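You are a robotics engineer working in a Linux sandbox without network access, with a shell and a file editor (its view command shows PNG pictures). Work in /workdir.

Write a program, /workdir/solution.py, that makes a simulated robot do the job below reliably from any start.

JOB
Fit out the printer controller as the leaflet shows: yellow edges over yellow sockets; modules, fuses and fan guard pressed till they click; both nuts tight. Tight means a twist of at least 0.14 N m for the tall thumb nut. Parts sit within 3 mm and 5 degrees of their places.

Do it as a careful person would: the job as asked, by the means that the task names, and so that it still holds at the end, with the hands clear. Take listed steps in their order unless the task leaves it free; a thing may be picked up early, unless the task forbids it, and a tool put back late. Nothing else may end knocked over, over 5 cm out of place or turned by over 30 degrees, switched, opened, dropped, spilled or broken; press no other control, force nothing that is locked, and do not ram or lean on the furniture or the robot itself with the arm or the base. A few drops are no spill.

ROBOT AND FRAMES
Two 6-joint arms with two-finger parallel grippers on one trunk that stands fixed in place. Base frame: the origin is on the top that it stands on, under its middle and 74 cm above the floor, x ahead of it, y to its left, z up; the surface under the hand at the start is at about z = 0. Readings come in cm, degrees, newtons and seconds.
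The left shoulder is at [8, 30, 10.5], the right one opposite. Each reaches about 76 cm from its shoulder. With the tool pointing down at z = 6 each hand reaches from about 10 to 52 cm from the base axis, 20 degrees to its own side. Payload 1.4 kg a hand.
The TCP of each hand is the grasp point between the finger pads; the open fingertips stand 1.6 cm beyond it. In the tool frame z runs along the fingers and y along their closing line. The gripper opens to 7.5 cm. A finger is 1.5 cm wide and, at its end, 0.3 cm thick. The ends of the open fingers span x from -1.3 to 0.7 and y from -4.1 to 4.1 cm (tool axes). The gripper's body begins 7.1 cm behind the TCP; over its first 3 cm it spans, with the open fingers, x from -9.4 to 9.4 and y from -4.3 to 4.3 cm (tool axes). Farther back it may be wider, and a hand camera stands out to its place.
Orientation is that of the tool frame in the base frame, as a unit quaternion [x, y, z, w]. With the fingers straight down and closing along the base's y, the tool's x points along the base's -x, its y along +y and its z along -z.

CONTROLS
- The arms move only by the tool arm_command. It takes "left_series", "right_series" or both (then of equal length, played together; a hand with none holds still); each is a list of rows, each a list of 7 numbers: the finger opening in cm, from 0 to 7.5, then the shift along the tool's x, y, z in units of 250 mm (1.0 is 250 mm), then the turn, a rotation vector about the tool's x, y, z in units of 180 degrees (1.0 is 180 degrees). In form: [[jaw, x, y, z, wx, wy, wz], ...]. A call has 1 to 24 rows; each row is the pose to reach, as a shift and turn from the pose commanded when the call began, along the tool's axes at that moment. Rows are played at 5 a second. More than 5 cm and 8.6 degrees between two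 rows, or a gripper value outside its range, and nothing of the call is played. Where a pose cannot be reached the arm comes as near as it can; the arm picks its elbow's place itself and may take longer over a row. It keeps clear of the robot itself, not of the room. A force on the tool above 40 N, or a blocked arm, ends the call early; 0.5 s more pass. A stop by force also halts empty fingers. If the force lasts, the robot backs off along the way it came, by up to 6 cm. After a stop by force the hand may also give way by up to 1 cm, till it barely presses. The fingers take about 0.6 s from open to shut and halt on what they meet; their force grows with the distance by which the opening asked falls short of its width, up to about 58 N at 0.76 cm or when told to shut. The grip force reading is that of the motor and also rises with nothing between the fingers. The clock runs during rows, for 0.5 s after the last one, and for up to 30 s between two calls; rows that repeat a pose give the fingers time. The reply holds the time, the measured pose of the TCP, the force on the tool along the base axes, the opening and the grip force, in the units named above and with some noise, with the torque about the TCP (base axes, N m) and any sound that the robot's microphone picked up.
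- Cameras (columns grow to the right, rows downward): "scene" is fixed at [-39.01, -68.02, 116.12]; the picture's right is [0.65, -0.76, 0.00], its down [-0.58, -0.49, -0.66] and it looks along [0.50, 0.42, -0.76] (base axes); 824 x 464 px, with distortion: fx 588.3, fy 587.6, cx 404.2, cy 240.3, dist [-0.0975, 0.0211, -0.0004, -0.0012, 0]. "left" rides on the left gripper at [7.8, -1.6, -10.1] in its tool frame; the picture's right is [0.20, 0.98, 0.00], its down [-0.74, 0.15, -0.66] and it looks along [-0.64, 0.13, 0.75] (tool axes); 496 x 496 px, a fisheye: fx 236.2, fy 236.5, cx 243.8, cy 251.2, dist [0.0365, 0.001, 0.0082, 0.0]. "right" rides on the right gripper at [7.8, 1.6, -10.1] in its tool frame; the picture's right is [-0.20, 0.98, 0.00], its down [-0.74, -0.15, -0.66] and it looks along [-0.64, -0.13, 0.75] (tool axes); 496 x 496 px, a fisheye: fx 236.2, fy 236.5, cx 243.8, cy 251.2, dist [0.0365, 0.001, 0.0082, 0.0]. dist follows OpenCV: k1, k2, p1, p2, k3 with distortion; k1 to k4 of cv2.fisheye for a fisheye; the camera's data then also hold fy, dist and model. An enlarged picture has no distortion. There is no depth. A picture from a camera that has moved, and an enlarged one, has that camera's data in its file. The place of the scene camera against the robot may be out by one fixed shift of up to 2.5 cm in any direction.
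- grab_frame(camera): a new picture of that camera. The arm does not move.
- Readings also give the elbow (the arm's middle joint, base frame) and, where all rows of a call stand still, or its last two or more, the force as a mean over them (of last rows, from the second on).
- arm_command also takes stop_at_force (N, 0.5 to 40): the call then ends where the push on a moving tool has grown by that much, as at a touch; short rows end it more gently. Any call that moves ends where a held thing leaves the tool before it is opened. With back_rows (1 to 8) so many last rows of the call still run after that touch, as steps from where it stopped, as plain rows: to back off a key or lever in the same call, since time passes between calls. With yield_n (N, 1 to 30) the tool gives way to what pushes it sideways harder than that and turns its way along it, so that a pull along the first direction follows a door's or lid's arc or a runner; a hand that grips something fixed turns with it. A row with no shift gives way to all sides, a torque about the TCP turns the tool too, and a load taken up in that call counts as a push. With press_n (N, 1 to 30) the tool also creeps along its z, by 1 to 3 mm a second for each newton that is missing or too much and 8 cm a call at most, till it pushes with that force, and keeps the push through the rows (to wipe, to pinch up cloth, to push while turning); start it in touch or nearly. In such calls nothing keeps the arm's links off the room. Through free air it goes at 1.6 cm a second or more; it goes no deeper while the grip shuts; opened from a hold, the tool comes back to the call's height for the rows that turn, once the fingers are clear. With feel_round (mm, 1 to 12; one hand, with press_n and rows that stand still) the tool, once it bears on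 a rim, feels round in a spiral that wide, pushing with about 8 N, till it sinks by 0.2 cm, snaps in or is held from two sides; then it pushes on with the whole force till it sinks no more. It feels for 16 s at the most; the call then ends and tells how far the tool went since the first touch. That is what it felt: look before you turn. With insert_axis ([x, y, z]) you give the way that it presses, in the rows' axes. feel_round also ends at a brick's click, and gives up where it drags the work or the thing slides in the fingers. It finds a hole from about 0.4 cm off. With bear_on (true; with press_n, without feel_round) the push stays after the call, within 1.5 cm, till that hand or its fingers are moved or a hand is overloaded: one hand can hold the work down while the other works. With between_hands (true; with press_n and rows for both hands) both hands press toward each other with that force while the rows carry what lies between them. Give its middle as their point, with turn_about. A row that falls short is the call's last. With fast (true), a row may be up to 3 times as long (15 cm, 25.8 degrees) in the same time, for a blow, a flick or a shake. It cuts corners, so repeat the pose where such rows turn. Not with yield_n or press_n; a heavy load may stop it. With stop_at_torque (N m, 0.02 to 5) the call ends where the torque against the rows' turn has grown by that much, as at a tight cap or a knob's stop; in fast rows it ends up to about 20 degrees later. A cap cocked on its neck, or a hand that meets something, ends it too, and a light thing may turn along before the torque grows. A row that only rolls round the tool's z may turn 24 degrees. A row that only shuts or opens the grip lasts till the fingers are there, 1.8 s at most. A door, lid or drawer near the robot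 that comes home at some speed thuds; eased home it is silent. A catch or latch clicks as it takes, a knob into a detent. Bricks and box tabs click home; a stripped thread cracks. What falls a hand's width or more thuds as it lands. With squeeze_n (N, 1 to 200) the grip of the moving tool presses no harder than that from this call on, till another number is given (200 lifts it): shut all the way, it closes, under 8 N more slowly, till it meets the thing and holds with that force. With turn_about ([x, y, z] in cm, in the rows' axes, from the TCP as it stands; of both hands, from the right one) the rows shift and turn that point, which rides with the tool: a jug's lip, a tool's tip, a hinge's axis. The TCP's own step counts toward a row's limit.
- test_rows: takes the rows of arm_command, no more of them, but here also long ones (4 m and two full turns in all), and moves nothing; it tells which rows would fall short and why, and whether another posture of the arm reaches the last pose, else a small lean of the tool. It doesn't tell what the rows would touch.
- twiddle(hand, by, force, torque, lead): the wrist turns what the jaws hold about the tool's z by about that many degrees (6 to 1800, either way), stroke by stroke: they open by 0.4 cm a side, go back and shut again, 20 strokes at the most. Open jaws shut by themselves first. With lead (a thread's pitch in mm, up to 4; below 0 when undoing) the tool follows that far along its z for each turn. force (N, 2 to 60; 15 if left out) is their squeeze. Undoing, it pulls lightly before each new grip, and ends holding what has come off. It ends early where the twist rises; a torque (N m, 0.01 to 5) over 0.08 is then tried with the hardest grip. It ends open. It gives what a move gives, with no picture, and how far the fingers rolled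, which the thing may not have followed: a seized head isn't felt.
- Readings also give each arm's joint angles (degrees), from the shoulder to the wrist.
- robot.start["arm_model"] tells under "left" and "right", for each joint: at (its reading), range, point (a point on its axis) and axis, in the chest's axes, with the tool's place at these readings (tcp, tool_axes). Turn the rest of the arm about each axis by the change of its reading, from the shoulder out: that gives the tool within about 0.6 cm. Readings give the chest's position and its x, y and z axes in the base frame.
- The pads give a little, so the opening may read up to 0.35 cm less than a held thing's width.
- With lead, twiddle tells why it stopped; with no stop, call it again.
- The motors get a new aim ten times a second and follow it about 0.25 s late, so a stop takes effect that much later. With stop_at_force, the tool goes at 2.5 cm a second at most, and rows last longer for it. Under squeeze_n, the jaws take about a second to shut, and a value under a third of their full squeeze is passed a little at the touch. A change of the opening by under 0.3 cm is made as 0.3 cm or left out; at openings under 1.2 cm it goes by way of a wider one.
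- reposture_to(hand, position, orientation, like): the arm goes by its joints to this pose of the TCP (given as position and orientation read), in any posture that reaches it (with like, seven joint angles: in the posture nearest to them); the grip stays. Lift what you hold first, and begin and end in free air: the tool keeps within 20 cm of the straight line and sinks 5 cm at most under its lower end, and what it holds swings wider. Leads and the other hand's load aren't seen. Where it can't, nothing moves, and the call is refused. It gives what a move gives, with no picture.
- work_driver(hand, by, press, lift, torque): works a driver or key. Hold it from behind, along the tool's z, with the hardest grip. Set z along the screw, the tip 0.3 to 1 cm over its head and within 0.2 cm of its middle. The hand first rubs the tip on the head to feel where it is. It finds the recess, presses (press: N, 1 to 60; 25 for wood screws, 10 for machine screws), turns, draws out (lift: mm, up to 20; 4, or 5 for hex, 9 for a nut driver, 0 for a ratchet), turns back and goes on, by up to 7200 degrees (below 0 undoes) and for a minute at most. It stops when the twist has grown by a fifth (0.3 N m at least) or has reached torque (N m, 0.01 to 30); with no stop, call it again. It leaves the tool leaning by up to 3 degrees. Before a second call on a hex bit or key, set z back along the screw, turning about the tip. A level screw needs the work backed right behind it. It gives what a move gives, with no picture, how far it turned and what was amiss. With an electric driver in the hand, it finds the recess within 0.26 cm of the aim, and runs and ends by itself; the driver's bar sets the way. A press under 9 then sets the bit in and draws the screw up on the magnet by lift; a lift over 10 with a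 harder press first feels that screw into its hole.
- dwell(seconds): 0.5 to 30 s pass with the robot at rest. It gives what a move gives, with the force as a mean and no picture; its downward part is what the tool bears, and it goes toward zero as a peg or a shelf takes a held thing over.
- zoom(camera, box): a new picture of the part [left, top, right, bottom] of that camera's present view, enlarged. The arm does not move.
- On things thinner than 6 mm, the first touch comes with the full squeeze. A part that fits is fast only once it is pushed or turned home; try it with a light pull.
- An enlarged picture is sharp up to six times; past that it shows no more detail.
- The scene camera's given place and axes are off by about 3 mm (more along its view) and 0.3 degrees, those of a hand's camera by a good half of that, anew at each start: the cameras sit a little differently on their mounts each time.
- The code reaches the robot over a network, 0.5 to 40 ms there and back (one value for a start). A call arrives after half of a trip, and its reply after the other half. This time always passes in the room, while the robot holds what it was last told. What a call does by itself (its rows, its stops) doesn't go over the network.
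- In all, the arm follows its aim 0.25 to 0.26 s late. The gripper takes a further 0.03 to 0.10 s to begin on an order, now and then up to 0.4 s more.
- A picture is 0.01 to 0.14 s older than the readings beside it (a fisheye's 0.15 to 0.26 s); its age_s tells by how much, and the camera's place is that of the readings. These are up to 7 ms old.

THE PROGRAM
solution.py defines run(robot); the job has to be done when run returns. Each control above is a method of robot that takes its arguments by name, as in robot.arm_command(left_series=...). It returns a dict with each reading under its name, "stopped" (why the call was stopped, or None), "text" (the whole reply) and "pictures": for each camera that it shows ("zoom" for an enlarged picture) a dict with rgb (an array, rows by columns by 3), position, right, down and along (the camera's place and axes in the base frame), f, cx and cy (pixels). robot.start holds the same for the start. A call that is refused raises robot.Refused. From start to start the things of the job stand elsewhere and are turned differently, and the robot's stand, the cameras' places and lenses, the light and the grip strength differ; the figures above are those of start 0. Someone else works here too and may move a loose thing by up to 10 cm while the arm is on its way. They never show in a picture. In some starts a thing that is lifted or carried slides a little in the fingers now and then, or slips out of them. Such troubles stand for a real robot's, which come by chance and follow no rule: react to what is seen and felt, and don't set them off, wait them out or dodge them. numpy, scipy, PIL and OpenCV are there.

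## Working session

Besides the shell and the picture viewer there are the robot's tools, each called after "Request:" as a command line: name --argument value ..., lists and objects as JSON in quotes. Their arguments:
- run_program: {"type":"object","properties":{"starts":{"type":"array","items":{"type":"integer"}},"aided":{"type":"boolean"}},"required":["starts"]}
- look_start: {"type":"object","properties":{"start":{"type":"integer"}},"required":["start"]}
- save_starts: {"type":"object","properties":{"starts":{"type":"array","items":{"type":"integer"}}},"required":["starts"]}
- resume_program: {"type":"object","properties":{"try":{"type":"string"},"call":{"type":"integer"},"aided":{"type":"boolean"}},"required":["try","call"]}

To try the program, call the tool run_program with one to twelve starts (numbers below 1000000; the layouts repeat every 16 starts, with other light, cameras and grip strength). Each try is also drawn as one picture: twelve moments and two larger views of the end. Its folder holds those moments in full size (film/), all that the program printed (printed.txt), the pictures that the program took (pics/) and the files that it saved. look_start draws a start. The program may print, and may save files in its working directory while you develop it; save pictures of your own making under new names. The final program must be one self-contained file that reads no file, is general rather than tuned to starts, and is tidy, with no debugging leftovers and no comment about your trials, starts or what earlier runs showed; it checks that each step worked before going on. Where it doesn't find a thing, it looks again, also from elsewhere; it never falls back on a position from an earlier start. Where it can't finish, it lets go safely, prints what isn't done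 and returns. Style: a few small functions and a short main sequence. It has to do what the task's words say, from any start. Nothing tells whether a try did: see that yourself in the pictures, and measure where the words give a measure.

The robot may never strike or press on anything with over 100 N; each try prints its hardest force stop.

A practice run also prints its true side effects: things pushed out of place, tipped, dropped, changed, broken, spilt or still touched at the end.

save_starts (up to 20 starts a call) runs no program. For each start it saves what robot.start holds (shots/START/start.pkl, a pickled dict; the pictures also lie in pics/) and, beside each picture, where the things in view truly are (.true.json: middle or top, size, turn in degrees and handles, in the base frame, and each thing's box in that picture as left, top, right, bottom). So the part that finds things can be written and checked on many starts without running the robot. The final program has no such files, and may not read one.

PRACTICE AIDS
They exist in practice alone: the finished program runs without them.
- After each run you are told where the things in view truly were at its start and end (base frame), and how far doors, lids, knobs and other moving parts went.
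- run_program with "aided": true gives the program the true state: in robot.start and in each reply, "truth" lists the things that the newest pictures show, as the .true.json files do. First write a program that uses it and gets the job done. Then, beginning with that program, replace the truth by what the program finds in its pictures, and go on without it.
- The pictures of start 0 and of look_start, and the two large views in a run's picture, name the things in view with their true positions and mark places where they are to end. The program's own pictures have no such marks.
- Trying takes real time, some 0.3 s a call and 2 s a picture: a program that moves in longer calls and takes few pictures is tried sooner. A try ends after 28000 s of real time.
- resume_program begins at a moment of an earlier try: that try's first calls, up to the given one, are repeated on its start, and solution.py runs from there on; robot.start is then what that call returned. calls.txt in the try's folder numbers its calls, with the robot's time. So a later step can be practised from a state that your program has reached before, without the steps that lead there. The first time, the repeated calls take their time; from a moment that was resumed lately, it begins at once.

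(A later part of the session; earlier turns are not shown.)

Request:
run_program --starts '[48,49,34,53,54,55,56,58,59,60,61,63]'

```text
start 48: the program ran to its end; ended at 1261 s after 622 calls; force stops 0; side effects: none; picture: runs/026_start48/film.png
truly, at the start (base frame, cm): controller lid middle [48.5, -33.7, 3.1], turned 110.0 degrees; cooling fan middle [10.4, -6.1, 0.5], turned -170.0 degrees; axis driver middle [7.0, 6.8, 0.7], turned 106.0 degrees; axis driver middle [41.2, 8.3, 0.7], turned -105.0 degrees; axis driver middle [33.0, 45.3, 0.7], turned -69.0 degrees; feed driver middle [20.9, 34.7, 1.0], turned -177.0 degrees; heater relay middle [16.8, 3.7, 0.8], turned -5.0 degrees; heater relay middle [12.5, 10.3, 0.8], turned -154.0 degrees; radio module middle [33.5, 26.2, 1.4], turned 63.0 degrees; red fuse middle [31.4, 13.0, 0.4], turned -129.0 degrees; green fuse middle [43.6, 15.7, 0.2], turned -80.0 degrees; fan guard middle [23.1, -40.4, 0.4], turned -151.0 degrees; tall thumb nut middle [18.5, -1.9, 1.0], turned 164.0 degrees; tall thumb nut middle [31.3, -23.3, 1.0], turned 96.0 degrees; fuse holder middle [41.0, 27.0, 0.6], turned -90.0 degrees; parts pad middle [27.7, 26.6, 0.3], turned -96.0 degrees
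truly, at the end (base frame, cm): controller lid middle [48.5, -33.7, 3.1], turned 110.0 degrees; axis driver middle [31.6, 5.4, 2.7], turned -90.0 degrees; axis driver middle [31.6, 1.8, 2.7], turned -90.0 degrees; axis driver middle [31.6, -1.8, 2.7], turned -90.0 degrees; feed driver middle [31.6, -5.4, 2.7], turned -90.0 degrees; heater relay middle [29.2, 1.0, 2.2], turned -166.0 degrees; heater relay middle [26.6, 5.4, 2.6], turned -90.0 degrees; radio module middle [33.5, 26.2, 1.4], turned 63.0 degrees; red fuse middle [31.4, 13.0, 0.4], turned -129.0 degrees; green fuse middle [43.6, 15.7, 0.2], turned -80.0 degrees; fan guard middle [23.1, -40.4, 0.4], turned -151.0 degrees; tall thumb nut middle [31.3, -23.3, 1.0], turned 96.0 degrees; parts pad middle [27.8, 26.6, 0.3], turned -96.0 degrees; fuse holder middle [41.0, 27.0, 0.6], turned -90.0 degrees; filament carton middle [58.0, 60.0, 10.3], turned -87.0 degrees
solution.py:1053: RuntimeWarning: invalid value encountered in cast
  cells = np.round((points[..., :2] - self.points[0, 0, :2]) / CHART_CELL).astype(int).clip(0, np.array(image.shape) - 1)
Stopped, as a part isn't to be found. Not fitted: relay, radio, green fuse, red fuse, lid, thumb nut, thumb nut, fan, fan guard
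026_start48 t 1261 real 2092 calls 622

start 49: the program ran to its end; ended at 1063 s after 510 calls; force stops 0; side effects: none; picture: runs/026_start49/film.png
truly, at the start (base frame, cm): controller lid middle [50.4, -56.6, 3.1], turned 171.0 degrees; cooling fan middle [21.4, -65.6, 0.5], turned 165.0 degrees; axis driver middle [12.4, -6.9, 0.7], turned 79.0 degrees; axis driver middle [39.8, 10.9, 1.3], turned 49.0 degrees; axis driver middle [43.9, -27.3, 0.7], turned 65.0 degrees; feed driver middle [19.2, -0.2, 0.7], turned 127.0 degrees; heater relay middle [46.7, -9.2, 0.8], turned 61.0 degrees; heater relay middle [17.7, -16.5, 0.8], turned 76.0 degrees; radio module middle [27.1, 1.1, 1.0], turned 142.0 degrees; red fuse middle [25.5, 21.2, 0.2], turned -43.0 degrees; green fuse middle [45.1, -15.6, 0.2], turned -100.0 degrees; fan guard middle [30.9, -60.6, 0.4], turned -90.0 degrees; tall thumb nut middle [10.3, -52.6, 1.0], turned -158.0 degrees; tall thumb nut middle [30.3, -46.8, 1.0], turned -166.0 degrees; leaflet middle [60.2, -24.9, 13.3], turned -90.0 degrees; filament carton middle [63.0, 40.0, 10.3], turned -87.0 degrees
truly, at the end (base frame, cm): controller lid middle [50.4, -56.6, 3.1], turned 171.0 degrees; cooling fan middle [21.4, -65.6, 0.5], turned 165.0 degrees; axis driver middle [36.6, -18.2, 2.7], turned -91.0 degrees; axis driver middle [39.1, -18.2, 2.1], turned 0.0 degrees; axis driver middle [36.6, -14.6, 2.7], turned -90.0 degrees; feed driver middle [19.2, -0.2, 0.7], turned 127.0 degrees; heater relay middle [46.7, -9.2, 0.8], turned 61.0 degrees; heater relay middle [17.7, -16.5, 0.8], turned 76.0 degrees; radio module middle [27.1, 1.1, 1.0], turned 142.0 degrees; red fuse middle [25.5, 21.2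, 0.2], turned -43.0 degrees; green fuse middle [45.1, -15.6, 0.2], turned -100.0 degrees; fan guard middle [30.9, -60.6, 0.4], turned -90.0 degrees; tall thumb nut middle [10.3, -52.6, 1.0], turned -158.0 degrees; tall thumb nut middle [30.3, -46.8, 1.0], turned -166.0 degrees; filament carton middle [63.0, 40.0, 10.3], turned -87.0 degrees; leaflet middle [60.2, -24.9, 13.3], turned -90.0 degrees
Stopped, as the fingers didn't meet a part. Not fitted: axis driver, feed driver, relay, relay, radio, green fuse, red fuse, lid, thumb nut, thumb nut, fan, fan guard
026_start49 t 1064 real 1822 calls 510

start 34: the program ran to its end; ended at 2521 s after 1341 calls; force stops 2, the hardest at 47 N; side effects: none; picture: runs/026_start34/film.png
truly, at the start (base frame, cm): controller lid middle [44.7, -26.9, 3.1], turned -94.0 degrees; cooling fan middle [40.7, -42.7, 0.5], turned -88.0 degrees; axis driver middle [14.5, 14.1, 0.7], turned 120.0 degrees; axis driver middle [12.4, 7.9, 0.7], turned 48.0 degrees; axis driver middle [41.0, 5.5, 1.1], turned 81.0 degrees; feed driver middle [58.3, 18.8, 0.7], turned 23.0 degrees; heater relay middle [49.4, 2.8, 0.8], turned 42.0 degrees; heater relay middle [20.6, 7.1, 0.8], turned -133.0 degrees; radio module middle [25.9, -8.3, 0.9], turned -11.0 degrees; red fuse middle [56.8, 35.5, 0.2], turned 100.0 degrees; green fuse middle [23.2, 14.0, 0.2], turned 76.0 degrees; fan guard middle [22.1, -24.4, 0.4], turned -118.0 degrees; tall thumb nut middle [19.2, -17.2, 1.0], turned 109.0 degrees; tall thumb nut middle [13.4, -18.8, 1.0], turned -7.0 degrees; parts pad middle [34.0, 27.0, 0.3], turned -90.0 degrees; fuse holder middle [46.0, 27.0, 0.6], turned -90.0 degrees
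truly, at the end (base frame, cm): controller lid middle [34.1, 0.0, 4.7], turned -90.0 degrees; cooling fan middle [34.1, -0.1, 6.6], turned -90.0 degrees; red fuse middle [33.0, -5.7, 2.4], turned 90.0 degrees; fan guard middle [34.1, 0.0, 7.5], turned -90.0 degrees; tall thumb nut middle [34.0, -9.2, 4.1], turned -59.0 degrees; parts pad middle [34.0, 27.0, 0.3], turned -90.0 degrees; fuse holder middle [46.0, 27.0, 0.6], turned -90.0 degrees; filament carton middle [63.0, 60.0, 10.3], turned -87.0 degrees
026_start34 t 2521 real 4042 calls 1341

start 53: the program ran to its end; ended at 2407 s after 1282 calls; force stops 0; side effects: none; picture: runs/026_start53/film.png
truly, at the start (base frame, cm): controller lid middle [54.5, -48.1, 3.1], turned -88.0 degrees; cooling fan middle [26.6, -48.3, 0.5], turned -165.0 degrees; axis driver middle [44.2, 7.1, 0.7], turned -169.0 degrees; axis driver middle [44.5, 30.9, 0.7], turned 64.0 degrees; axis driver middle [44.1, -2.0, 1.0], turned -33.0 degrees; feed driver middle [27.0, 25.7, 1.1], turned -153.0 degrees; heater relay middle [37.4, 21.9, 1.4], turned -16.0 degrees; heater relay middle [20.0, 22.3, 0.8], turned 51.0 degrees; radio module middle [26.0, 30.7, 0.8], turned -178.0 degrees; red fuse middle [19.8, -5.0, 0.2], turned 94.0 degrees; green fuse middle [13.2, 4.0, 0.2], turned -82.0 degrees; fan guard middle [21.5, -21.1, 0.4], turned -18.0 degrees; tall thumb nut middle [40.6, -35.2, 1.0], turned 170.0 degrees; tall thumb nut middle [20.0, -37.2, 1.0], turned 116.0 degrees; parts pad middle [34.2, 17.2, 0.3], turned -89.0 degrees; fuse holder middle [46.0, 17.0, 0.6], turned -90.0 degrees
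truly, at the end (base frame, cm): controller lid middle [34.0, -10.0, 4.7], turned -90.0 degrees; cooling fan middle [34.0, -10.0, 6.6], turned -90.0 degrees; fan guard middle [34.0, -10.0, 7.5], turned 90.0 degrees; tall thumb nut middle [34.0, -19.2, 4.1], turned 168.0 degrees; parts pad middle [34.2, 17.2, 0.3], turned -89.0 degrees; fuse holder middle [46.0, 17.0, 0.6], turned -90.0 degrees; filament carton middle [63.0, 50.0, 10.3], turned -87.0 degrees
026_start53 t 2407 real 3927 calls 1282

start 54: the program ran to its end; ended at 2430 s after 1293 calls; force stops 0; side effects: none; picture: runs/026_start54/film.png
truly, at the start (base frame, cm): controller lid middle [48.5, -14.4, 3.1], turned 165.0 degrees; cooling fan middle [16.0, 16.6, 0.5], turned -115.0 degrees; axis driver middle [28.6, 53.0, 1.3], turned -125.0 degrees; axis driver middle [11.5, 50.5, 0.7], turned 167.0 degrees; axis driver middle [35.4, 37.7, 0.7], turned -117.0 degrees; feed driver middle [33.7, 32.9, 0.9], turned 76.0 degrees; heater relay middle [45.7, 25.7, 0.8], turned -18.0 degrees; radio module middle [28.5, 31.7, 0.9], turned 66.0 degrees; red fuse middle [19.5, 59.7, 0.2], turned -19.0 degrees; green fuse middle [39.8, 51.4, 0.8], turned 59.0 degrees; fan guard middle [11.3, 6.9, 0.4], turned -165.0 degrees; tall thumb nut middle [20.8, 2.1, 1.0], turned -144.0 degrees; tall thumb nut middle [26.6, 2.0, 1.0], turned 156.0 degrees; fuse holder middle [46.0, 47.0, 0.6], turned -90.0 degrees; leaflet middle [63.2, 30.1, 13.3], turned -84.0 degrees; parts pad middle [34.4, 51.9, 0.3], turned -91.0 degrees
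truly, at the end (base frame, cm): controller lid middle [34.1, 19.9, 4.7], turned -90.0 degrees; cooling fan middle [34.1, 19.9, 6.6], turned 90.0 degrees; fan guard middle [34.1, 19.9, 7.6], turned -90.0 degrees; tall thumb nut middle [34.0, 29.2, 4.1], turned -111.0 degrees; tall thumb nut middle [34.0, 10.8, 4.1], turned 55.0 degrees; parts pad middle [34.4, 51.9, 0.3], turned -92.0 degrees; fuse holder middle [46.0, 47.0, 0.6], turned -90.0 degrees; leaflet middle [63.2, 30.1, 13.3], turned -84.0 degrees
026_start54 t 2430 real 4005 calls 1293

start 55: the program ran to its end; ended at 2105 s after 1102 calls; force stops 0; side effects: none; picture: runs/026_start55/film.png
truly, at the start (base frame, cm): controller lid middle [35.9, -30.4, 3.1], turned 158.0 degrees; cooling fan middle [30.2, -11.6, 0.5], turned 13.0 degrees; axis driver middle [25.3, 17.0, 0.9], turned -180.0 degrees; axis driver middle [26.4, 31.8, 1.0], turned 170.0 degrees; axis driver middle [49.1, 46.4, 0.7], turned 175.0 degrees; feed driver middle [28.8, -5.7, 0.7], turned 85.0 degrees; heater relay middle [23.8, 21.9, 0.8], turned -49.0 degrees; heater relay middle [20.8, 13.9, 0.8], turned -138.0 degrees; radio module middle [56.3, 37.2, 0.8], turned -81.0 degrees; red fuse middle [44.7, 20.5, 0.2], turned 90.0 degrees; green fuse middle [17.1, 18.4, 0.2], turned 91.0 degrees; fan guard middle [13.7, -9.2, 0.4], turned -128.0 degrees; tall thumb nut middle [40.9, -15.5, 1.0], turned -140.0 degrees; tall thumb nut middle [23.7, -3.4, 1.0], turned -43.0 degrees; fuse holder middle [46.0, 37.0, 0.6], turned -90.0 degrees; parts pad middle [34.5, 39.9, 0.3], turned -90.0 degrees
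truly, at the end (base frame, cm): controller lid middle [34.0, 10.0, 4.7], turned -90.0 degrees; cooling fan middle [34.0, 9.9, 6.6], turned 90.0 degrees; axis driver middle [36.6, 15.4, 2.7], turned -90.0 degrees; axis driver middle [36.6, 11.8, 2.7], turned -91.0 degrees; axis driver middle [36.6, 8.2, 2.7], turned -90.0 degrees; feed driver middle [36.6, 4.6, 2.7], turned -90.0 degrees; heater relay middle [31.6, 15.4, 2.7], turned -91.0 degrees; heater relay middle [31.6, 11.8, 2.6], turned -90.0 degrees; radio module middle [31.7, 8.1, 2.2], turned -90.0 degrees; red fuse middle [33.0, 4.4, 2.4], turned 90.0 degrees; green fuse middle [30.4, 4.4, 2.4], turned -90.0 degrees; fan guard middle [34.0, 10.0, 7.5], turned -90.0 degrees; tall thumb nut middle [34.0, 19.2, 4.1], turned -78.0 degrees; tall thumb nut middle [34.0, 0.8, 4.1], turned 132.0 degrees; parts pad middle [34.5, 39.9, 0.3], turned -90.0 degrees; fuse holder middle [46.0, 37.0, 0.6], turned -90.0 degrees
026_start55 t 2105 real 3309 calls 1102

start 56: the program ran to its end; ended at 2457 s after 1245 calls; force stops 0; side effects: none; picture: runs/026_start56/film.png
truly, at the start (base frame, cm): controller lid middle [48.8, -24.0, 3.1], turned -55.0 degrees; axis driver middle [32.3, 46.6, 1.0], turned 65.0 degrees; axis driver middle [46.8, 5.9, 0.7], turned -27.0 degrees; axis driver middle [47.9, 15.2, 0.7], turned 86.0 degrees; feed driver middle [24.6, -1.2, 0.7], turned -118.0 degrees; heater relay middle [19.4, 16.3, 0.8], turned 54.0 degrees; radio module middle [46.5, 27.0, 0.8], turned -21.0 degrees; green fuse middle [41.8, 35.7, 0.8], turned 104.0 degrees; fan guard middle [16.4, -12.3, 0.4], turned 143.0 degrees; tall thumb nut middle [28.5, -19.9, 1.0], turned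 -43.0 degrees; tall thumb nut middle [10.5, 4.5, 1.0], turned -97.0 degrees; parts pad middle [35.3, 35.7, 0.3], turned -87.0 degrees; fuse holder middle [46.0, 37.0, 0.6], turned -90.0 degrees; leaflet middle [62.7, 10.5, 13.3], turned -89.0 degrees
truly, at the end (base frame, cm): controller lid middle [34.1, 9.9, 4.7], turned 90.0 degrees; cooling fan middle [34.1, 9.9, 6.6], turned -179.0 degrees; fan guard middle [34.1, 9.9, 7.5], turned 90.0 degrees; tall thumb nut middle [34.0, 19.2, 4.1], turned 18.0 degrees; tall thumb nut middle [34.0, 0.8, 4.1], turned -4.0 degrees; parts pad middle [35.3, 35.7, 0.3], turned -87.0 degrees; fuse holder middle [46.0, 37.0, 0.6], turned -90.0 degrees
026_start56 t 2457 real 4097 calls 1245

start 58: the program ran to its end; ended at 1750 s after 942 calls; force stops 1, the hardest at 40 N; side effects: none; picture: runs/026_start58/film.png
truly, at the start (base frame, cm): controller lid middle [44.0, -18.0, 3.1], turned -90.0 degrees; cooling fan middle [10.9, -13.3, 0.5], turned -64.0 degrees; axis driver middle [36.3, 25.0, 0.7], turned -169.0 degrees; axis driver middle [20.1, 19.8, 0.7], turned 21.0 degrees; axis driver middle [29.6, 50.3, 0.7], turned -121.0 degrees; feed driver middle [47.7, 12.5, 0.7], turned -93.0 degrees; heater relay middle [43.0, 19.9, 1.0], turned 20.0 degrees; heater relay middle [48.4, 25.8, 0.8], turned -72.0 degrees; radio module middle [19.6, 41.1, 0.8], turned -8.0 degrees; red fuse middle [59.8, 26.7, 0.2], turned -27.0 degrees; green fuse middle [56.3, 39.9, 0.2], turned 76.0 degrees; fan guard middle [26.5, -17.0, 0.4], turned 14.0 degrees; tall thumb nut middle [26.8, -25.9, 1.0], turned -112.0 degrees; tall thumb nut middle [21.4, -10.1, 1.0], turned 16.0 degrees; parts pad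 middle [34.0, 37.0, 0.3], turned -90.0 degrees; fuse holder middle [46.0, 37.0, 0.6], turned -90.0 degrees
truly, at the end (base frame, cm): controller lid middle [44.0, -18.0, 3.1], turned -90.0 degrees; cooling fan middle [10.9, -13.3, 0.5], turned -64.0 degrees; axis driver middle [36.6, 15.4, 2.7], turned -90.0 degrees; axis driver middle [36.6, 11.8, 2.7], turned -90.0 degrees; axis driver middle [36.6, 8.2, 2.7], turned -90.0 degrees; feed driver middle [36.6, 4.6, 2.7], turned -90.0 degrees; heater relay middle [31.6, 15.4, 2.7], turned -90.0 degrees; heater relay middle [31.6, 11.8, 2.6], turned -90.0 degrees; radio module middle [31.6, 8.1, 2.2], turned -91.0 degrees; red fuse middle [64.6, 26.8, 0.2], turned 19.0 degrees; green fuse middle [30.4, 4.4, 2.4], turned 90.0 degrees; fan guard middle [26.5, -17.0, 0.4], turned 14.0 degrees; tall thumb nut middle [26.8, -25.9, 1.0], turned -112.0 degrees; tall thumb nut middle [21.4, -10.1, 1.0], turned 16.0 degrees; parts pad middle [34.0, 37.0, 0.3], turned -90.0 degrees; fuse holder middle [46.0, 37.0, 0.6], turned -90.0 degrees
solution.py:1053: RuntimeWarning: invalid value encountered in cast
  cells = np.round((points[..., :2] - self.points[0, 0, :2]) / CHART_CELL).astype(int).clip(0, np.array(image.shape) - 1)
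Stopped, as a part isn't to be found. Not fitted: red fuse, lid, thumb nut, thumb nut, fan, fan guard
026_start58 t 1750 real 2599 calls 942

start 59: the program ran to its end; ended at 2293 s after 1215 calls; force stops 0; side effects: none; picture: runs/026_start59/film.png
truly, at the start (base frame, cm): controller lid middle [46.7, -30.5, 3.1], turned 71.0 degrees; cooling fan middle [33.2, -31.1, 0.5], turned -20.0 degrees; axis driver middle [41.2, 15.1, 1.1], turned -156.0 degrees; axis driver middle [45.5, 24.9, 0.7], turned -142.0 degrees; axis driver middle [28.3, 49.4, 1.1], turned 85.0 degrees; feed driver middle [27.4, 33.7, 1.3], turned -47.0 degrees; heater relay middle [36.7, 22.1, 1.2], turned 90.0 degrees; heater relay middle [32.1, 21.5, 1.2], turned 172.0 degrees; radio module middle [25.4, 7.5, 0.9], turned 45.0 degrees; red fuse middle [46.0, 19.8, 0.2], turned 97.0 degrees; green fuse middle [22.8, 44.4, 0.8], turned 31.0 degrees; fan guard middle [45.2, -7.4, 0.4], turned 68.0 degrees; tall thumb nut middle [32.4, -17.9, 1.0], turned -167.0 degrees; tall thumb nut middle [22.3, -4.7, 1.0], turned 134.0 degrees; fuse holder middle [46.0, 37.0, 0.6], turned -90.0 degrees; parts pad middle [25.4, 39.2, 0.3], turned -60.0 degrees
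truly, at the end (base frame, cm): controller lid middle [34.1, 10.0, 4.7], turned 90.0 degrees; cooling fan middle [34.1, 10.0, 6.6], turned 90.0 degrees; axis driver middle [36.6, 15.4, 2.7], turned -90.0 degrees; axis driver middle [36.6, 11.8, 2.7], turned -90.0 degrees; axis driver middle [36.6, 8.2, 2.7], turned -90.0 degrees; feed driver middle [36.6, 4.6, 2.7], turned -90.0 degrees; heater relay middle [31.6, 11.8, 2.6], turned -90.0 degrees; heater relay middle [31.6, 15.4, 2.7], turned -90.0 degrees; radio module middle [31.7, 8.1, 2.2], turned -90.0 degrees; red fuse middle [33.0, 4.4, 2.4], turned -90.0 degrees; fan guard middle [34.1, 10.0, 7.5], turned 90.0 degrees; tall thumb nut middle [34.0, 19.2, 4.1], turned -59.0 degrees; tall thumb nut middle [34.0, 0.8, 4.1], turned -46.0 degrees; parts pad middle [25.4, 39.2, 0.3], turned -60.0 degrees; fuse holder middle [46.0, 37.0, 0.6], turned -90.0 degrees
026_start59 t 2293 real 3565 calls 1215

start 60: the program ran to its end; ended at 1482 s after 892 calls; force stops 0; side effects: none; picture: runs/026_start60/film.png
truly, at the start (base frame, cm): controller lid middle [45.4, -39.5, 3.1], turned 12.0 degrees; cooling fan middle [14.9, -23.9, 0.5], turned -13.0 degrees; axis driver middle [20.7, 17.1, 0.7], turned -126.0 degrees; axis driver middle [49.3, -0.4, 0.7], turned -105.0 degrees; axis driver middle [31.6, 7.3, 0.9], turned 90.0 degrees; feed driver middle [24.7, -10.7, 0.8], turned 168.0 degrees; heater relay middle [52.6, 31.6, 0.8], turned -151.0 degrees; heater relay middle [47.2, -9.5, 0.8], turned -56.0 degrees; radio module middle [44.0, 36.4, 0.8], turned -149.0 degrees; red fuse middle [28.7, 24.8, 0.8], turned -6.0 degrees; green fuse middle [31.8, 32.0, 0.9], turned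 149.0 degrees; fan guard middle [15.4, -7.2, 0.4], turned -7.0 degrees; tall thumb nut middle [20.0, -16.4, 1.0], turned 137.0 degrees; tall thumb nut middle [21.2, -31.4, 1.0], turned 54.0 degrees; parts pad middle [34.0, 22.0, 0.3], turned -90.0 degrees; fuse holder middle [46.0, 22.0, 0.6], turned -90.0 degrees
truly, at the end (base frame, cm): controller lid middle [45.4, -39.5, 3.1], turned 12.0 degrees; cooling fan middle [14.9, -23.9, 0.5], turned -13.0 degrees; axis driver middle [36.6, -3.2, 2.7], turned -90.0 degrees; axis driver middle [36.6, -6.8, 2.7], turned -90.0 degrees; axis driver middle [36.6, 0.4, 2.7], turned -90.0 degrees; feed driver middle [36.6, -10.4, 2.7], turned -90.0 degrees; heater relay middle [31.6, -3.2, 2.6], turned -90.0 degrees; heater relay middle [31.6, 0.4, 2.7], turned -90.0 degrees; radio module middle [31.7, -6.9, 2.2], turned -89.0 degrees; red fuse middle [28.8, 24.8, 0.8], turned -6.0 degrees; green fuse middle [30.2, 33.1, 0.2], turned 145.0 degrees; fan guard middle [15.4, -7.2, 0.4], turned -7.0 degrees; tall thumb nut middle [20.0, -16.4, 1.0], turned 137.0 degrees; tall thumb nut middle [21.2, -31.4, 1.0], turned 54.0 degrees; parts pad middle [34.1, 22.0, 0.3], turned -90.0 degrees; fuse holder middle [46.0, 22.0, 0.6], turned -90.0 degrees
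Stopped, as the fingers didn't meet a part. Not fitted: green fuse, red fuse, lid, thumb nut, thumb nut, fan, fan guard
026_start60 t 1482 real 2331 calls 892

start 61: the program ran to its end; ended at 1126 s after 617 calls; force stops 0; side effects: cb fuse0 is still touched; picture: runs/026_start61/film.png
truly, at the start (base frame, cm): controller lid middle [41.3, -55.8, 3.1], turned 71.0 degrees; cooling fan middle [20.6, -35.8, 0.5], turned -9.0 degrees; axis driver middle [24.2, 36.1, 0.7], turned -113.0 degrees; axis driver middle [56.7, 26.8, 0.7], turned 82.0 degrees; axis driver middle [52.5, 21.8, 0.7], turned -169.0 degrees; feed driver middle [21.3, 24.9, 0.7], turned -84.0 degrees; heater relay middle [31.0, 10.0, 1.4], turned -84.0 degrees; heater relay middle [45.8, -2.1, 0.8], turned 35.0 degrees; radio module middle [48.2, 32.0, 0.8], turned -38.0 degrees; red fuse middle [49.1, -12.0, 0.2], turned 17.0 degrees; green fuse middle [36.9, 19.1, 0.8], turned -21.0 degrees; tall thumb nut middle [24.0, -27.7, 1.0], turned -172.0 degrees; tall thumb nut middle [26.4, -52.1, 1.0], turned -23.0 degrees; parts pad middle [34.1, 19.4, 0.3], turned -93.0 degrees; fuse holder middle [46.0, 17.0, 0.6], turned -90.0 degrees; leaflet middle [63.6, -12.0, 13.3], turned -87.0 degrees
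truly, at the end (base frame, cm): controller lid middle [41.3, -55.8, 3.1], turned 71.0 degrees; cooling fan middle [20.6, -35.8, 0.5], turned -9.0 degrees; axis driver middle [36.6, -11.8, 2.7], turned -90.0 degrees; axis driver middle [36.6, -4.6, 2.7], turned -90.0 degrees; axis driver middle [36.6, -8.2, 2.7], turned -90.0 degrees; feed driver middle [36.6, -15.4, 2.7], turned -90.0 degrees; heater relay middle [31.6, -8.2, 2.6], turned -90.0 degrees; heater relay middle [31.6, -4.6, 2.6], turned -90.0 degrees; radio module middle [31.6, -11.9, 2.2], turned -90.0 degrees; red fuse middle [29.5, 14.4, 10.7], turned -109.0 degrees; green fuse middle [30.4, -15.7, 2.4], turned 90.0 degrees; fan guard middle [16.0, -14.0, 0.4], turned -70.0 degrees; tall thumb nut middle [24.0, -27.7, 1.0], turned -172.0 degrees; tall thumb nut middle [26.4, -52.1, 1.0], turned -23.0 degrees; parts pad middle [34.1, 19.4, 0.3], turned -93.0 degrees; fuse holder middle [46.0, 17.0, 0.6], turned -90.0 degrees
solution.py:1053: RuntimeWarning: invalid value encountered in cast
  cells = np.round((points[..., :2] - self.points[0, 0, :2]) / CHART_CELL).astype(int).clip(0, np.array(image.shape) - 1)
Stopped, as no clear way. Not fitted: red fuse, lid, thumb nut, thumb nut, fan, fan guard
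026_start61 t 1126 real 1962 calls 617

start 63: the program ran to its end; ended at 2362 s after 1389 calls; force stops 0; side effects: none; picture: runs/026_start63/film.png
truly, at the start (base frame, cm): controller lid middle [39.0, -41.3, 3.1], turned -91.0 degrees; cooling fan middle [21.7, -37.3, 0.5], turned -56.0 degrees; axis driver middle [22.0, 29.7, 1.3], turned -106.0 degrees; axis driver middle [38.9, -5.7, 0.7], turned -5.0 degrees; axis driver middle [7.7, -0.7, 0.7], turned -62.0 degrees; feed driver middle [28.3, -22.9, 0.9], turned -132.0 degrees; heater relay middle [34.1, 0.5, 1.2], turned 100.0 degrees; heater relay middle [21.8, -4.7, 1.2], turned -14.0 degrees; radio module middle [36.4, 8.5, 0.8], turned 126.0 degrees; red fuse middle [60.5, 13.9, 0.2], turned 106.0 degrees; green fuse middle [45.9, 24.3, 0.2], turned 156.0 degrees; fan guard middle [25.1, -48.9, 0.4], turned 116.0 degrees; tall thumb nut middle [13.9, -25.2, 1.0], turned -153.0 degrees; fuse holder middle [41.0, 17.0, 0.6], turned -90.0 degrees; parts pad middle [29.1, 21.6, 0.3], turned -85.0 degrees; leaflet middle [57.4, -19.5, 13.3], turned -92.0 degrees
truly, at the end (base frame, cm): controller lid middle [35.4, -34.5, 3.1], turned 102.0 degrees; cooling fan middle [21.7, -37.3, 0.5], turned -56.0 degrees; axis driver middle [31.6, -8.2, 2.7], turned -90.0 degrees; axis driver middle [31.6, -4.6, 2.7], turned -89.0 degrees; axis driver middle [31.6, -11.8, 2.7], turned -90.0 degrees; feed driver middle [31.6, -15.4, 2.7], turned -90.0 degrees; heater relay middle [26.6, -4.6, 2.7], turned -89.0 degrees; heater relay middle [26.7, -8.2, 2.7], turned -90.0 degrees; radio module middle [26.7, -11.9, 2.2], turned -89.0 degrees; red fuse middle [28.0, -15.7, 2.4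], turned 90.0 degrees; green fuse middle [25.4, -15.7, 2.4], turned 90.0 degrees; fan guard middle [25.1, -48.9, 0.4], turned 116.0 degrees; tall thumb nut middle [13.9, -25.2, 1.0], turned -153.0 degrees; tall thumb nut middle [14.1, -55.8, 1.0], turned 6.0 degrees; parts pad middle [29.1, 21.6, 0.3], turned -85.0 degrees; fuse holder middle [41.0, 17.0, 0.6], turned -90.0 degrees
Stopped, as it can't be brought over its place. Not fitted: lid, thumb nut, thumb nut, fan, fan guard
026_start63 t 2362 real 3878 calls 1389
```

```bash
cd /workdir; W=1000 dev/sm 026
```

```text
026_start34 28:chart | S0@51 | S1@129 | S2@189 206:stopped in row 3 (left han; 221:stopped in row 5 (right ha; | S3@285 313:chart 354:lay_d | S4@415 460: snap | stop | S5@467 490:lay_d 552: snap | stop | S6@559 613: snap | stop | S7@620 637:chart 681:out sight; 683:out sight; 719: snap | stop | S8@726 790:hasn't stayed in place; 806:fingers didn't meet; 819: pop | S9@859 | S10@896 910:lay_d | S11@1073 1080:out sight; 1082:out sight; | S12@1259 | S13@1302
026_start48 32:chart | S0@53 67:lay_d | S1@139 | S2@200 244: snap | stop | S3@251 | S4@322 338:slipped out; | S5@462 492:slipped out; 515:chart 560:chart 601:chart
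026_start49 25:chart | S0@47 80:slipped out; 102:no clear way; 117:lay_d 190:can't brought over place; | S1@219 321:doesn't go in; | S2@387 421:lies otherwise than seemed; 423:lies otherwise than seemed; 430:lies otherwise than seemed; 432:lies otherwise than seemed; 439:lies otherwise than seemed; 441:lies otherwise than seemed; 448:lies otherwise than seemed; 450:lies otherwise than seemed; 457:lies otherwise than seemed; 459:lies otherwise than seemed; 466:lies otherwise than seemed; 468:lies otherwise than seemed; 475:lies otherwise than seemed; 477:lies otherwise than seemed; 484:lies otherwise than seemed; 486:lies otherwise than seemed; 494:out sight; 496:out sight; 509:fingers didn't meet;
026_start53 25:chart | S0@45 | S1@99 | S2@148 | S3@234 | S4@347 | S5@405 | S6@467 507: snap | stop | S7@514 518:nowhere look from; 539:chart 582:fingers didn't meet; 624:turned in fingers; | S8@722 730:out sight; 732:out sight; | S9@805 | S10@837 | S11@995 1013:lay_d 1045:fingers didn't meet; | S12@1205 | S13@1240
026_start54 25:chart | S0@47 63:lay_d | S1@130 144:lay_d | S2@219 | S3@295 | S4@369 389:lay_d 425:lay_d | S5@481 508:lay_d 572: snap | stop | S6@579 608: snap | stop | S7@615 663: snap | stop | S8@670 730: snap | stop | S9@737 768:'s place can't made out; 782:'s place can't made out; 823:'s place can't made out; | S10@856 | S11@1014 | S12@1176 1183:chart | S13@1246 1284: pop
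026_start55 29:chart | S0@51 | S1@112 | S2@173 | S3@238 | S4@306 336:lay_d 415: snap | stop | S5@422 | S6@481 502:lay_d | S7@566 612: snap | stop | S8@619 | S9@673 | S10@706 | S11@865 | S12@1026 | S13@1060
026_start56 33:chart | S0@55 | S1@143 | S2@202 237:chart | S3@314 | S4@394 450: snap | stop | S5@457 495:lay_d 538: snap | stop | S6@545 572: snap | stop | S7@579 | S8@638 | S9@694 | S10@747 | S11@909 931:lies otherwise than seemed; 933:lies otherwise than seemed; 935:lay_d | S12@1095 1115:lay_d 1144:chart | S13@1203
026_start58 28:chart | S0@50 | S1@112 | S2@162 | S3@219 | S4@313 362:turned in fingers; 364:lay_d | S5@426 | S6@485 513: snap | stop | S7@520 635: snap | stop | S8@642 661:fingers didn't meet; 683:fingers didn't meet; 683:nowhere look from; 689:chart 709:nowhere look from; 727:chart 767:fingers didn't meet; 783:slipped out; 785:nowhere look from; 804:chart 830:arm can't make move; 832:stopped in row 4 (left han; 832:nowhere look from; 849:chart 872:nowhere look from; 890:chart 912:nowhere look from; 918:chart
026_start59 24:chart | S0@50 | S1@113 | S2@171 | S3@226 256:chart | S4@342 371:fingers didn't meet; | S5@460 476:chart 573: snap | stop | S6@580 608: snap | stop | S7@615 | S8@674 722: snap | stop | S9@729 | S10@814 | S11@974 | S12@1131 | S13@1178
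026_start60 30:chart | S0@54 71:no clear way; | S1@138 168:slipped out; | S2@253 | S3@304 359: snap | stop | S4@366 391:lay_d | S5@509 522:fingers didn't meet; 567: snap | stop | S6@574 589:fingers didn't meet; 603:fingers didn't meet; 619:lay_d | S7@694 716:fingers didn't meet; 735:fingers didn't meet; 753:fingers didn't meet; 772:fingers didn't meet; 791:fingers didn't meet; 813:fingers didn't meet; 833:fingers didn't meet; 852:fingers didn't meet; 872:fingers didn't meet; 890:fingers didn't meet;
026_start61 23:chart | S0@46 60:lay_d | S1@116 | S2@177 | S3@299 318:no clear way; 324:no clear way; | S4@362 409: snap | stop | S5@416 459: snap | stop | S6@466 502: snap | stop | S7@509 | S8@565 586:lies otherwise than seemed; 588:lies otherwise than seemed; 595:arm can't make move; 596:arm can't make move; 598:no clear way; 600:no clear way; 602:no clear way; 604:no clear way; 606:no clear way; 608:no clear way; 610:no clear way; 612:no clear way; 613:no clear way; 614:no clear way; 615:no clear way; 615:lay_d 616:lay_d 616:no clear way; 617:lay_d 617:no clear way;
026_start63 29:chart | S0@51 60:out sight; 62:out sight; 147: snap | stop | S1@154 166:slipped out; | S2@249 278:chart 315:lay_d | S3@390 | S4@454 | S5@530 577:slipped out; | S6@646 687: snap | stop | S7@694 713:no clear way; | S8@753 776:fingers didn't meet; 804: thud | stop 804:slipped out; | S9@864 878:slipped out; 972:can't brought over place; 1019:can't brought over place; 1071:can't brought over place; 1126:can't brought over place; 1174:can't brought over place; 1226:can't brought over place; 1276:can't brought over place; 1328:can't brought over place; 1381:can't brought over place; 1383:lay_d
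```

```bash
cd /workdir; dev/lg 026_start48 322 340 2 150; echo ...; dev/lg 026_start48 462 530 2 150 | head -70
```

```text
322 miss [-0. .02 -.01] [.5 .1 -.4] v2 held [.05 -.02 5.73 z(.19 -.02 -.98)]
322 DONE 3
322 STEP 4
322 inspect left relay [15.5 4. .6]
323 r 16 j1.76 g1.78 f0 p [26.34 -40.35 23.79] F [0 0 2]
324 l 12 j3.02 g3.03 f0 p [15.12 4.05 11.57] F [-1 1 -1]
326 = identify (relay, [18.26 3.17 .89 z(-1.00 .08 .01)])
327 l 20 j3.02 g3.03 f0 p [27.27 39.8 22.09] F [1 1 1]
328 r 19 j3.27 g3.26 f0 p [16.32 5.06 5.36] F [0 0 2]
328 take_hold right relay [18.26 3.17 .89 z(-1.00 .08 .01)] 1.87
330 r 6 j3.27 g3.26 f0 p [16.15 5.66 4.17] F [0 0 -1]
332 r 7 j3.27 g3.26 f0 p [15.95 5.69 2.48] F [0 -2 3]
333 r 6 j3.27 g3.26 f0 p [15.92 5.7 2.52] F [1 1 2]
334 r 2 j.00 g1.78 f58 p [15.97 5.95 2.53] F [1 2 3]
335 r 2 j.00 g1.78 f58 p [15.97 5.95 2.53] F [2 2 1]
336 r 7 j.00 g1.78 f57 p [16.12 5.6 5.76] F [0 1 -1]
337 hand_over right (-2.40, 5.40, 1.53)
338 r 18 j.00 g.00 f45 p [22.27 2.89 10.04] F [2 3 1] stopped in row 4 (right hand) the held thing left the tool
338 SETBACK a part has slipped out
338 take_stock
339 r 2 j.00 g.00 f44 p [22.27 2.91 10.02] F [1 0 0]
340 r 2 j1.70 g1.70 f0 p [22.28 2.9 10.01] F [0 0 0]
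340 inspect left relay [22.86 1.47 .6]
...
462 miss [.02 .01 -.02] [-.2 -1.2 -.5] v2 held [-.45 -.09 5.73 z(.18 .02 -.98)]
462 DONE 4
462 STEP 5
462 inspect left relay [18.5 .5 .6]
463 r 17 j2.24 g2.26 f0 p [36.23 -25.55 19.97] F [2 2 2]
464 r 17 j2.24 g2.26 f0 p [26.32 -40.27 23.89] F [2 1 1]
465 l 17 j2.88 g2.89 f0 p [19.13 -.54 11.96] F [-1 2 -1]
467 = identify (relay, [18.16 .42 2.45 z(-.04 -.04 -1.00)])
468 l 11 j3.27 g3.26 f0 p [17.1 .85 5.68] F [0 2 0]
468 take_hold left relay [18.16 .42 2.45 z(-.04 -.04 -1.00)] 1.87
470 l 6 j3.27 g3.26 f0 p [17.36 .69 4.73] F [1 -2 0]
472 l 7 j3.27 g3.26 f0 p [17.46 .7 2.85] F [0 -1 0]
473 l 6 j3.27 g3.26 f0 p [17.38 .67 2.85] F [0 2 0]
474 l 2 j.00 g1.78 f58 p [17.36 .67 2.84] F [0 2 2]
475 l 2 j.00 g1.78 f58 p [17.36 .67 2.84] F [-1 1 2]
476 l 7 j.00 g1.78 f58 p [17.48 1.07 6.34] F [0 0 -2]
477 hand_over left (-2.40, 1.80, 1.53)
478 l 23 j.00 g1.78 f58 p [27.42 -9.22 17.68] F [-1 1 1]
480 r 20 j2.96 g2.96 f0 p [24.9 -17.44 19.26] F [-1 1 0]
480 take_hold right relay [28.00 -10.32 17.16 z(-.29 -.96 -.03)] 1.56
482 r 7 j2.96 g2.96 f0 p [25.23 -14.63 19.29] F [1 1 0]
484 r 7 j2.96 g2.96 f0 p [25.78 -12.92 18.94] F [0 -1 -1]
485 r 6 j2.96 g2.96 f0 p [25.69 -12.97 19.15] F [2 0 0]
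486 r 2 j.00 g1.44 f58 p [25.7 -13. 19.15] F [0 2 0]
487 r 2 j.00 g1.44 f58 p [25.69 -13. 19.15] F [0 1 0]
488 l 2 j2.88 g2.89 f0 p [27.44 -9.2 17.72] F [-1 0 -1]
489 l 8 j2.88 g2.89 f0 p [28.45 -4.13 17.8] F [-1 0 -1]
491 l 23 j2.88 g2.89 f0 p [27.59 39.72 22.] F [0 0 -2]
492 r 24 j.00 g.00 f45 p [26.13 3.53 6.91] F [0 0 1] stopped in row 20 (right hand) the held thing left the tool
492 SETBACK a part has slipped out
492 take_stock
493 r 2 j.00 g.00 f45 p [26.18 3.55 6.92] F [0 0 0]
494 r 2 j1.70 g1.70 f0 p [26.1 3.44 6.89] F [2 2 0]
494 inspect left relay [26.56 1.9 .6]
495 r 18 j1.70 g1.70 f0 p [26.11 -40.03 23.37] F [1 0 2]
496 l 18 j2.88 g2.89 f0 p [26.24 1.6 11.69] F [-1 3 -1]
498 = identify (None, None)
498 inspect right relay [19.5 -6. .6]
499 l 18 j2.88 g2.89 f0 p [27.5 39.65 22.3] F [0 0 2]
500 r 15 j1.70 g1.70 f0 p [21.62 -11.65 12.38] F [0 0 1]
502 = identify (nut, [19.69 -5.22 1.07 z(-.97 .26 -.00)])
502 inspect right relay [32. -25.25 .6]
503 r 11 j1.70 g1.70 f0 p [30.9 -28.69 11.75] F [-1 1 -1]
505 = identify (nut, [31.62 -25.58 .89 z(-.11 .99 -.01)])
505 inspect right relay [10.75 -5.75 .6]
506 r 16 j1.70 g1.70 f0 p [16.78 -6.81 11.11] F [-1 -2 0]
508 = identify (None, None)
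508 inspect left relay [33.5 26.5 .6]
509 r 19 j1.70 g1.70 f0 p [26.32 -40.27 23.59] F [1 0 0]
510 l 12 j2.88 g2.89 f0 p [33.95 25.36 11.54] F [-2 1 -1]
512 = identify (radio, [33.73 26.26 .69 z(.00 -.01 1.00)])
512 inspect right relay [31.5 -70.75 .6]
513 r 13 j1.70 g1.70 f0 p [32.11 -69.21 12.99] F [-2 3 -1]
515 = identify (None, None)
515 chart_anew
515 sweep
516 r 13 j1.70 g1.70 f0 p [26.2 -40.34 23.5] F [0 0 2]
517 l 14 j2.88 g2.89 f0 p [38.55 38.73 17.7] F [-3 -1 -2]
519 l 10 j2.88 g2.89 f0 p [20.99 48.84 20.86] F [1 -1 1]
521 l 16 j2.88 g2.89 f0 p [26.67 9.78 18.22] F [-1 2 -2]
523 l 16 j2.88 g2.89 f0 p [43.99 47.66 25.02] F [0 0 2]
525 l 12 j2.88 g2.89 f0 p [27.86 28.95 23.12] F [1 0 1]
527 l 15 j2.88 g2.89 f0 p [27.22 15.32 24.64] F [-2 1 -2]
528 l 15 j2.88 g2.89 f0 p [31.19 5.76 29.36] F [-1 1 -2]
530 l 16 j2.88 g2.89 f0 p [27.21 39.47 22.23] F [-1 0 -1]
```

View /workdir/runs/026_start48/film.png

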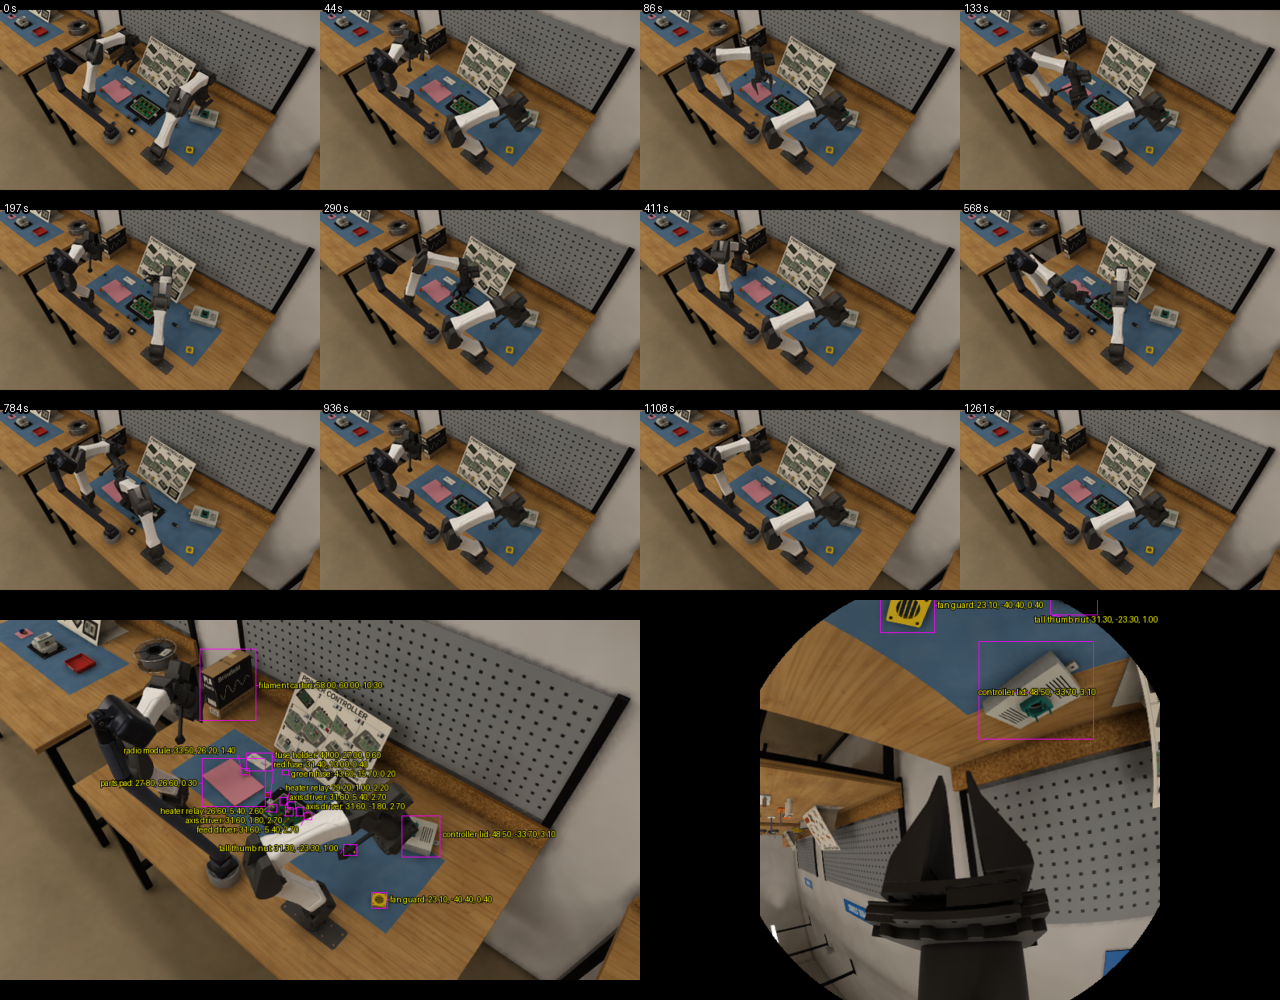

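```bash
cd /workdir; dev/lg 026_start49 47 116 1 150 | head -40; echo ...; dev/lg 026_start49 150 425 1 150 | head -120
```

```text
47 STEP 0
47 inspect left drv [39.75 10.25 .6]
50 = identify (drv, [39.13 10.08 1.22
61 hand_over left (2.60, 5.40, 1.53)
80 r 15 j.00 g.00 f36 p [36.62 -14.31 7.15] F [1 0 0] stopped in row 13 (right hand) the
80 SETBACK a part has slipped out
82 inspect right drv [36.9 -14.72 .6]
85 = identify (None, None)
85 inspect right drv [44.25 -27. .6]
88 = identify (drv, [43.52 -28.46 .92
98 hand_over right (2.60, 5.40, 1.53)
102 SETBACK no clear way
104 hand_over right (2.60, 5.40, 1.53)
...
152 miss [-.02 -.13 1.47] [.4 -.2 .3] v2
157 miss [.03 -.12 1.45] [1. -.1 -.5] v2
162 miss [.09 .01 1.45] [-1.8 .1 .2] v2
167 miss [.07 .28 1.45] [2.6 -.4 .4] v2
172 miss [-.1 .33 .93] [.6 .1 -.4] v2
177 miss [-.11 .32 .93] [.7 .1 .3] v2
182 miss [-.16 .26 .95] [-.8 .3 .5] v2
187 miss [-.24 .21 .95] [1.7 .2 -.1] v2
190 SETBACK it cant be brought over its place
199 miss [1.32 -2.38 2.57] [-7.3 -3.7 .7] v2
204 miss [.01 -.26 .77] [.7 -.5 -.2] v2
208 miss [.03 -.02 .95] [.2 0. 0.] v2
211 miss [.02 .02 .14] [-.1 .1 -0.] v2
212 r 6 press_n 16 j.00 g1.27 f52 p [36.19 -14.03 4.14] F [-1 0 14] heard snap
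215 miss [-0. .01 -.01] [-.1 -.2 -.2] v2
219 miss [0. -.02 -0.] [-.6 .1 .2] v2
219 STEP 1
219 inspect right drv [12.5 -5.5 .6]
224 = identify (drv, [12.11 -7.66 1.03
235 hand_over left (2.60, 1.80, 1.53)
255 miss [.21 -.25 2.28] [-.5 -0. .4] v2
260 miss [-.07 -.03 .8] [.6 -.4 0.] v2
263 miss [-.17 -.07 .6] [.4 -.1 -.1] v2
264 r 6 press_n 15, feel_round 2 j.00 g.97 f52 p [36.35 -17.84 4.84] F [0 -1 8] the right tool went since the first touch [-.01, -.01, .0]
269 miss [-.2 -.06 .61] [.4 1. .2] v2
272 miss [.02 .01 1.21] [.4 1.4 .3] v2
275 miss [-.06 -0. .85] [-.2 -.1 .1] v2
278 miss [-.17 -.03 .6] [-.4 -.2 -.1] v2
279 r 6 press_n 15, feel_round 2 j.00 g.97 f52 p [36.35 -17.76 4.84] F [2 0 8] the right tool went since the first touch [-.01, -.01, -.01]
284 miss [-.19 -.02 .58] [0. .7 -.7] v2
287 miss [-.08 .02 1.25] [.1 1. -.8] v2
290 miss [-.03 -.11 .91] [0. -.2 -.1] v2
294 miss [.03 0. 1.02] [.1 -.1 .1] v2
297 miss [-.23 -.04 .59] [-.3 .5 .1] v2
298 r 6 press_n 15, feel_round 2 j.00 g.97 f51 p [36.34 -17.83 4.82] F [2 1 8] the right tool went since the first touch [-.01, -.01, .0]
303 miss [-.22 -.05 .63] [-.1 2. .3] v2
306 miss [-.18 -0. 1.34] [.1 2.3 .4] v2
311 miss [.02 .09 1.06] [-.3 -.3 .4] v2
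314 miss [-.16 .11 .6] [-.3 0. .4] v2
315 r 6 press_n 15, feel_round 2 j.00 g.97 f52 p [36.38 -17.77 4.77] F [0 2 12] the right tool went since the first touch [-.02, -.01, -.01]
320 miss [-.2 .11 .58] [-.1 1.4 .8] v2
321 SETBACK it doesnt go in
328 miss [.09 -.15 2.34] [-.6 .5 -.2] v2
333 miss [.05 -.25 .95] [-.5 -.5 -0.] v2
338 miss [.04 -.26 .95] [-.4 0. -.1] v2
343 miss [.03 -.25 .94] [-.6 -.2 .1] v2
348 miss [-.17 1.77 .53] [4.4 1. .1] v2
353 miss [-.2 .18 .86] [.2 .2 .6] v2
357 miss [-.01 .04 .91] [.2 -0. .4] v2
360 miss [.09 .06 .48] [.2 -.7 -0.] v2
361 r 6 press_n 15, feel_round 2 j.00 g.97 f52 p [36.52 -17.84 4.48] F [1 0 12] the right tool went since the first touch [.0, -.01, -.04]
366 miss [.02 .03 .29] [.3 -1.3 -.6] v2
369 miss [-.14 -.03 1.4] [.1 -.1 -.1] v2
374 miss [-.02 .06 .97] [0. -.1 .5] v2
377 miss [.04 .04 .37] [0. -.3 .1] v2
378 r 6 press_n 15, feel_round 2 j.00 g.97 f52 p [36.58 -17.81 4.31] F [2 0 12] the right tool went since the first touch [.01, -.01, .0]
380 r 6 press_n 28 j.00 g.97 f52 p [36.3 -17.79 3.89] F [0 0 26] heard snap
383 miss [.01 .01 -.03] [.3 -.2 -.7] v2
387 miss [.01 .03 -0.] [.7 -.5 -.5] v2
387 STEP 2
387 inspect left drv [26.5 1.25 .6]
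391 = identify (radio, [27.63 1.57 .41
391 inspect right drv [32. -47. .6]
394 = identify (nut, [32.08 -46.62 1.06
394 inspect right drv [17.75 -15.25 .6]
398 = identify (relay, [17.91 -15.33 .78
398 inspect right drv [11. -52.5 .6]
401 = identify (nut, [11.55 -52.33 1.15
401 inspect right drv [19.5 -1.25 .6]
404 = identify (None, None)
404 inspect right drv [47.5 -9.5 .6]
407 = identify (relay, [47.52 -8.24 .85
407 inspect left drv [25.5 21.25 .6]
411 = identify (None, None)
411 inspect right drv [45. -15.5 .6]
415 = identify (None, None)
415 inspect right drv [40.75 -18.25 .6]
418 = identify (drv, [38.10 -17.78 2.12
421 SETBACK a part lies otherwise than it seemed
423 SETBACK a part lies otherwise than it seemed
423 inspect right drv [39.17 -18.21 1.89]
```

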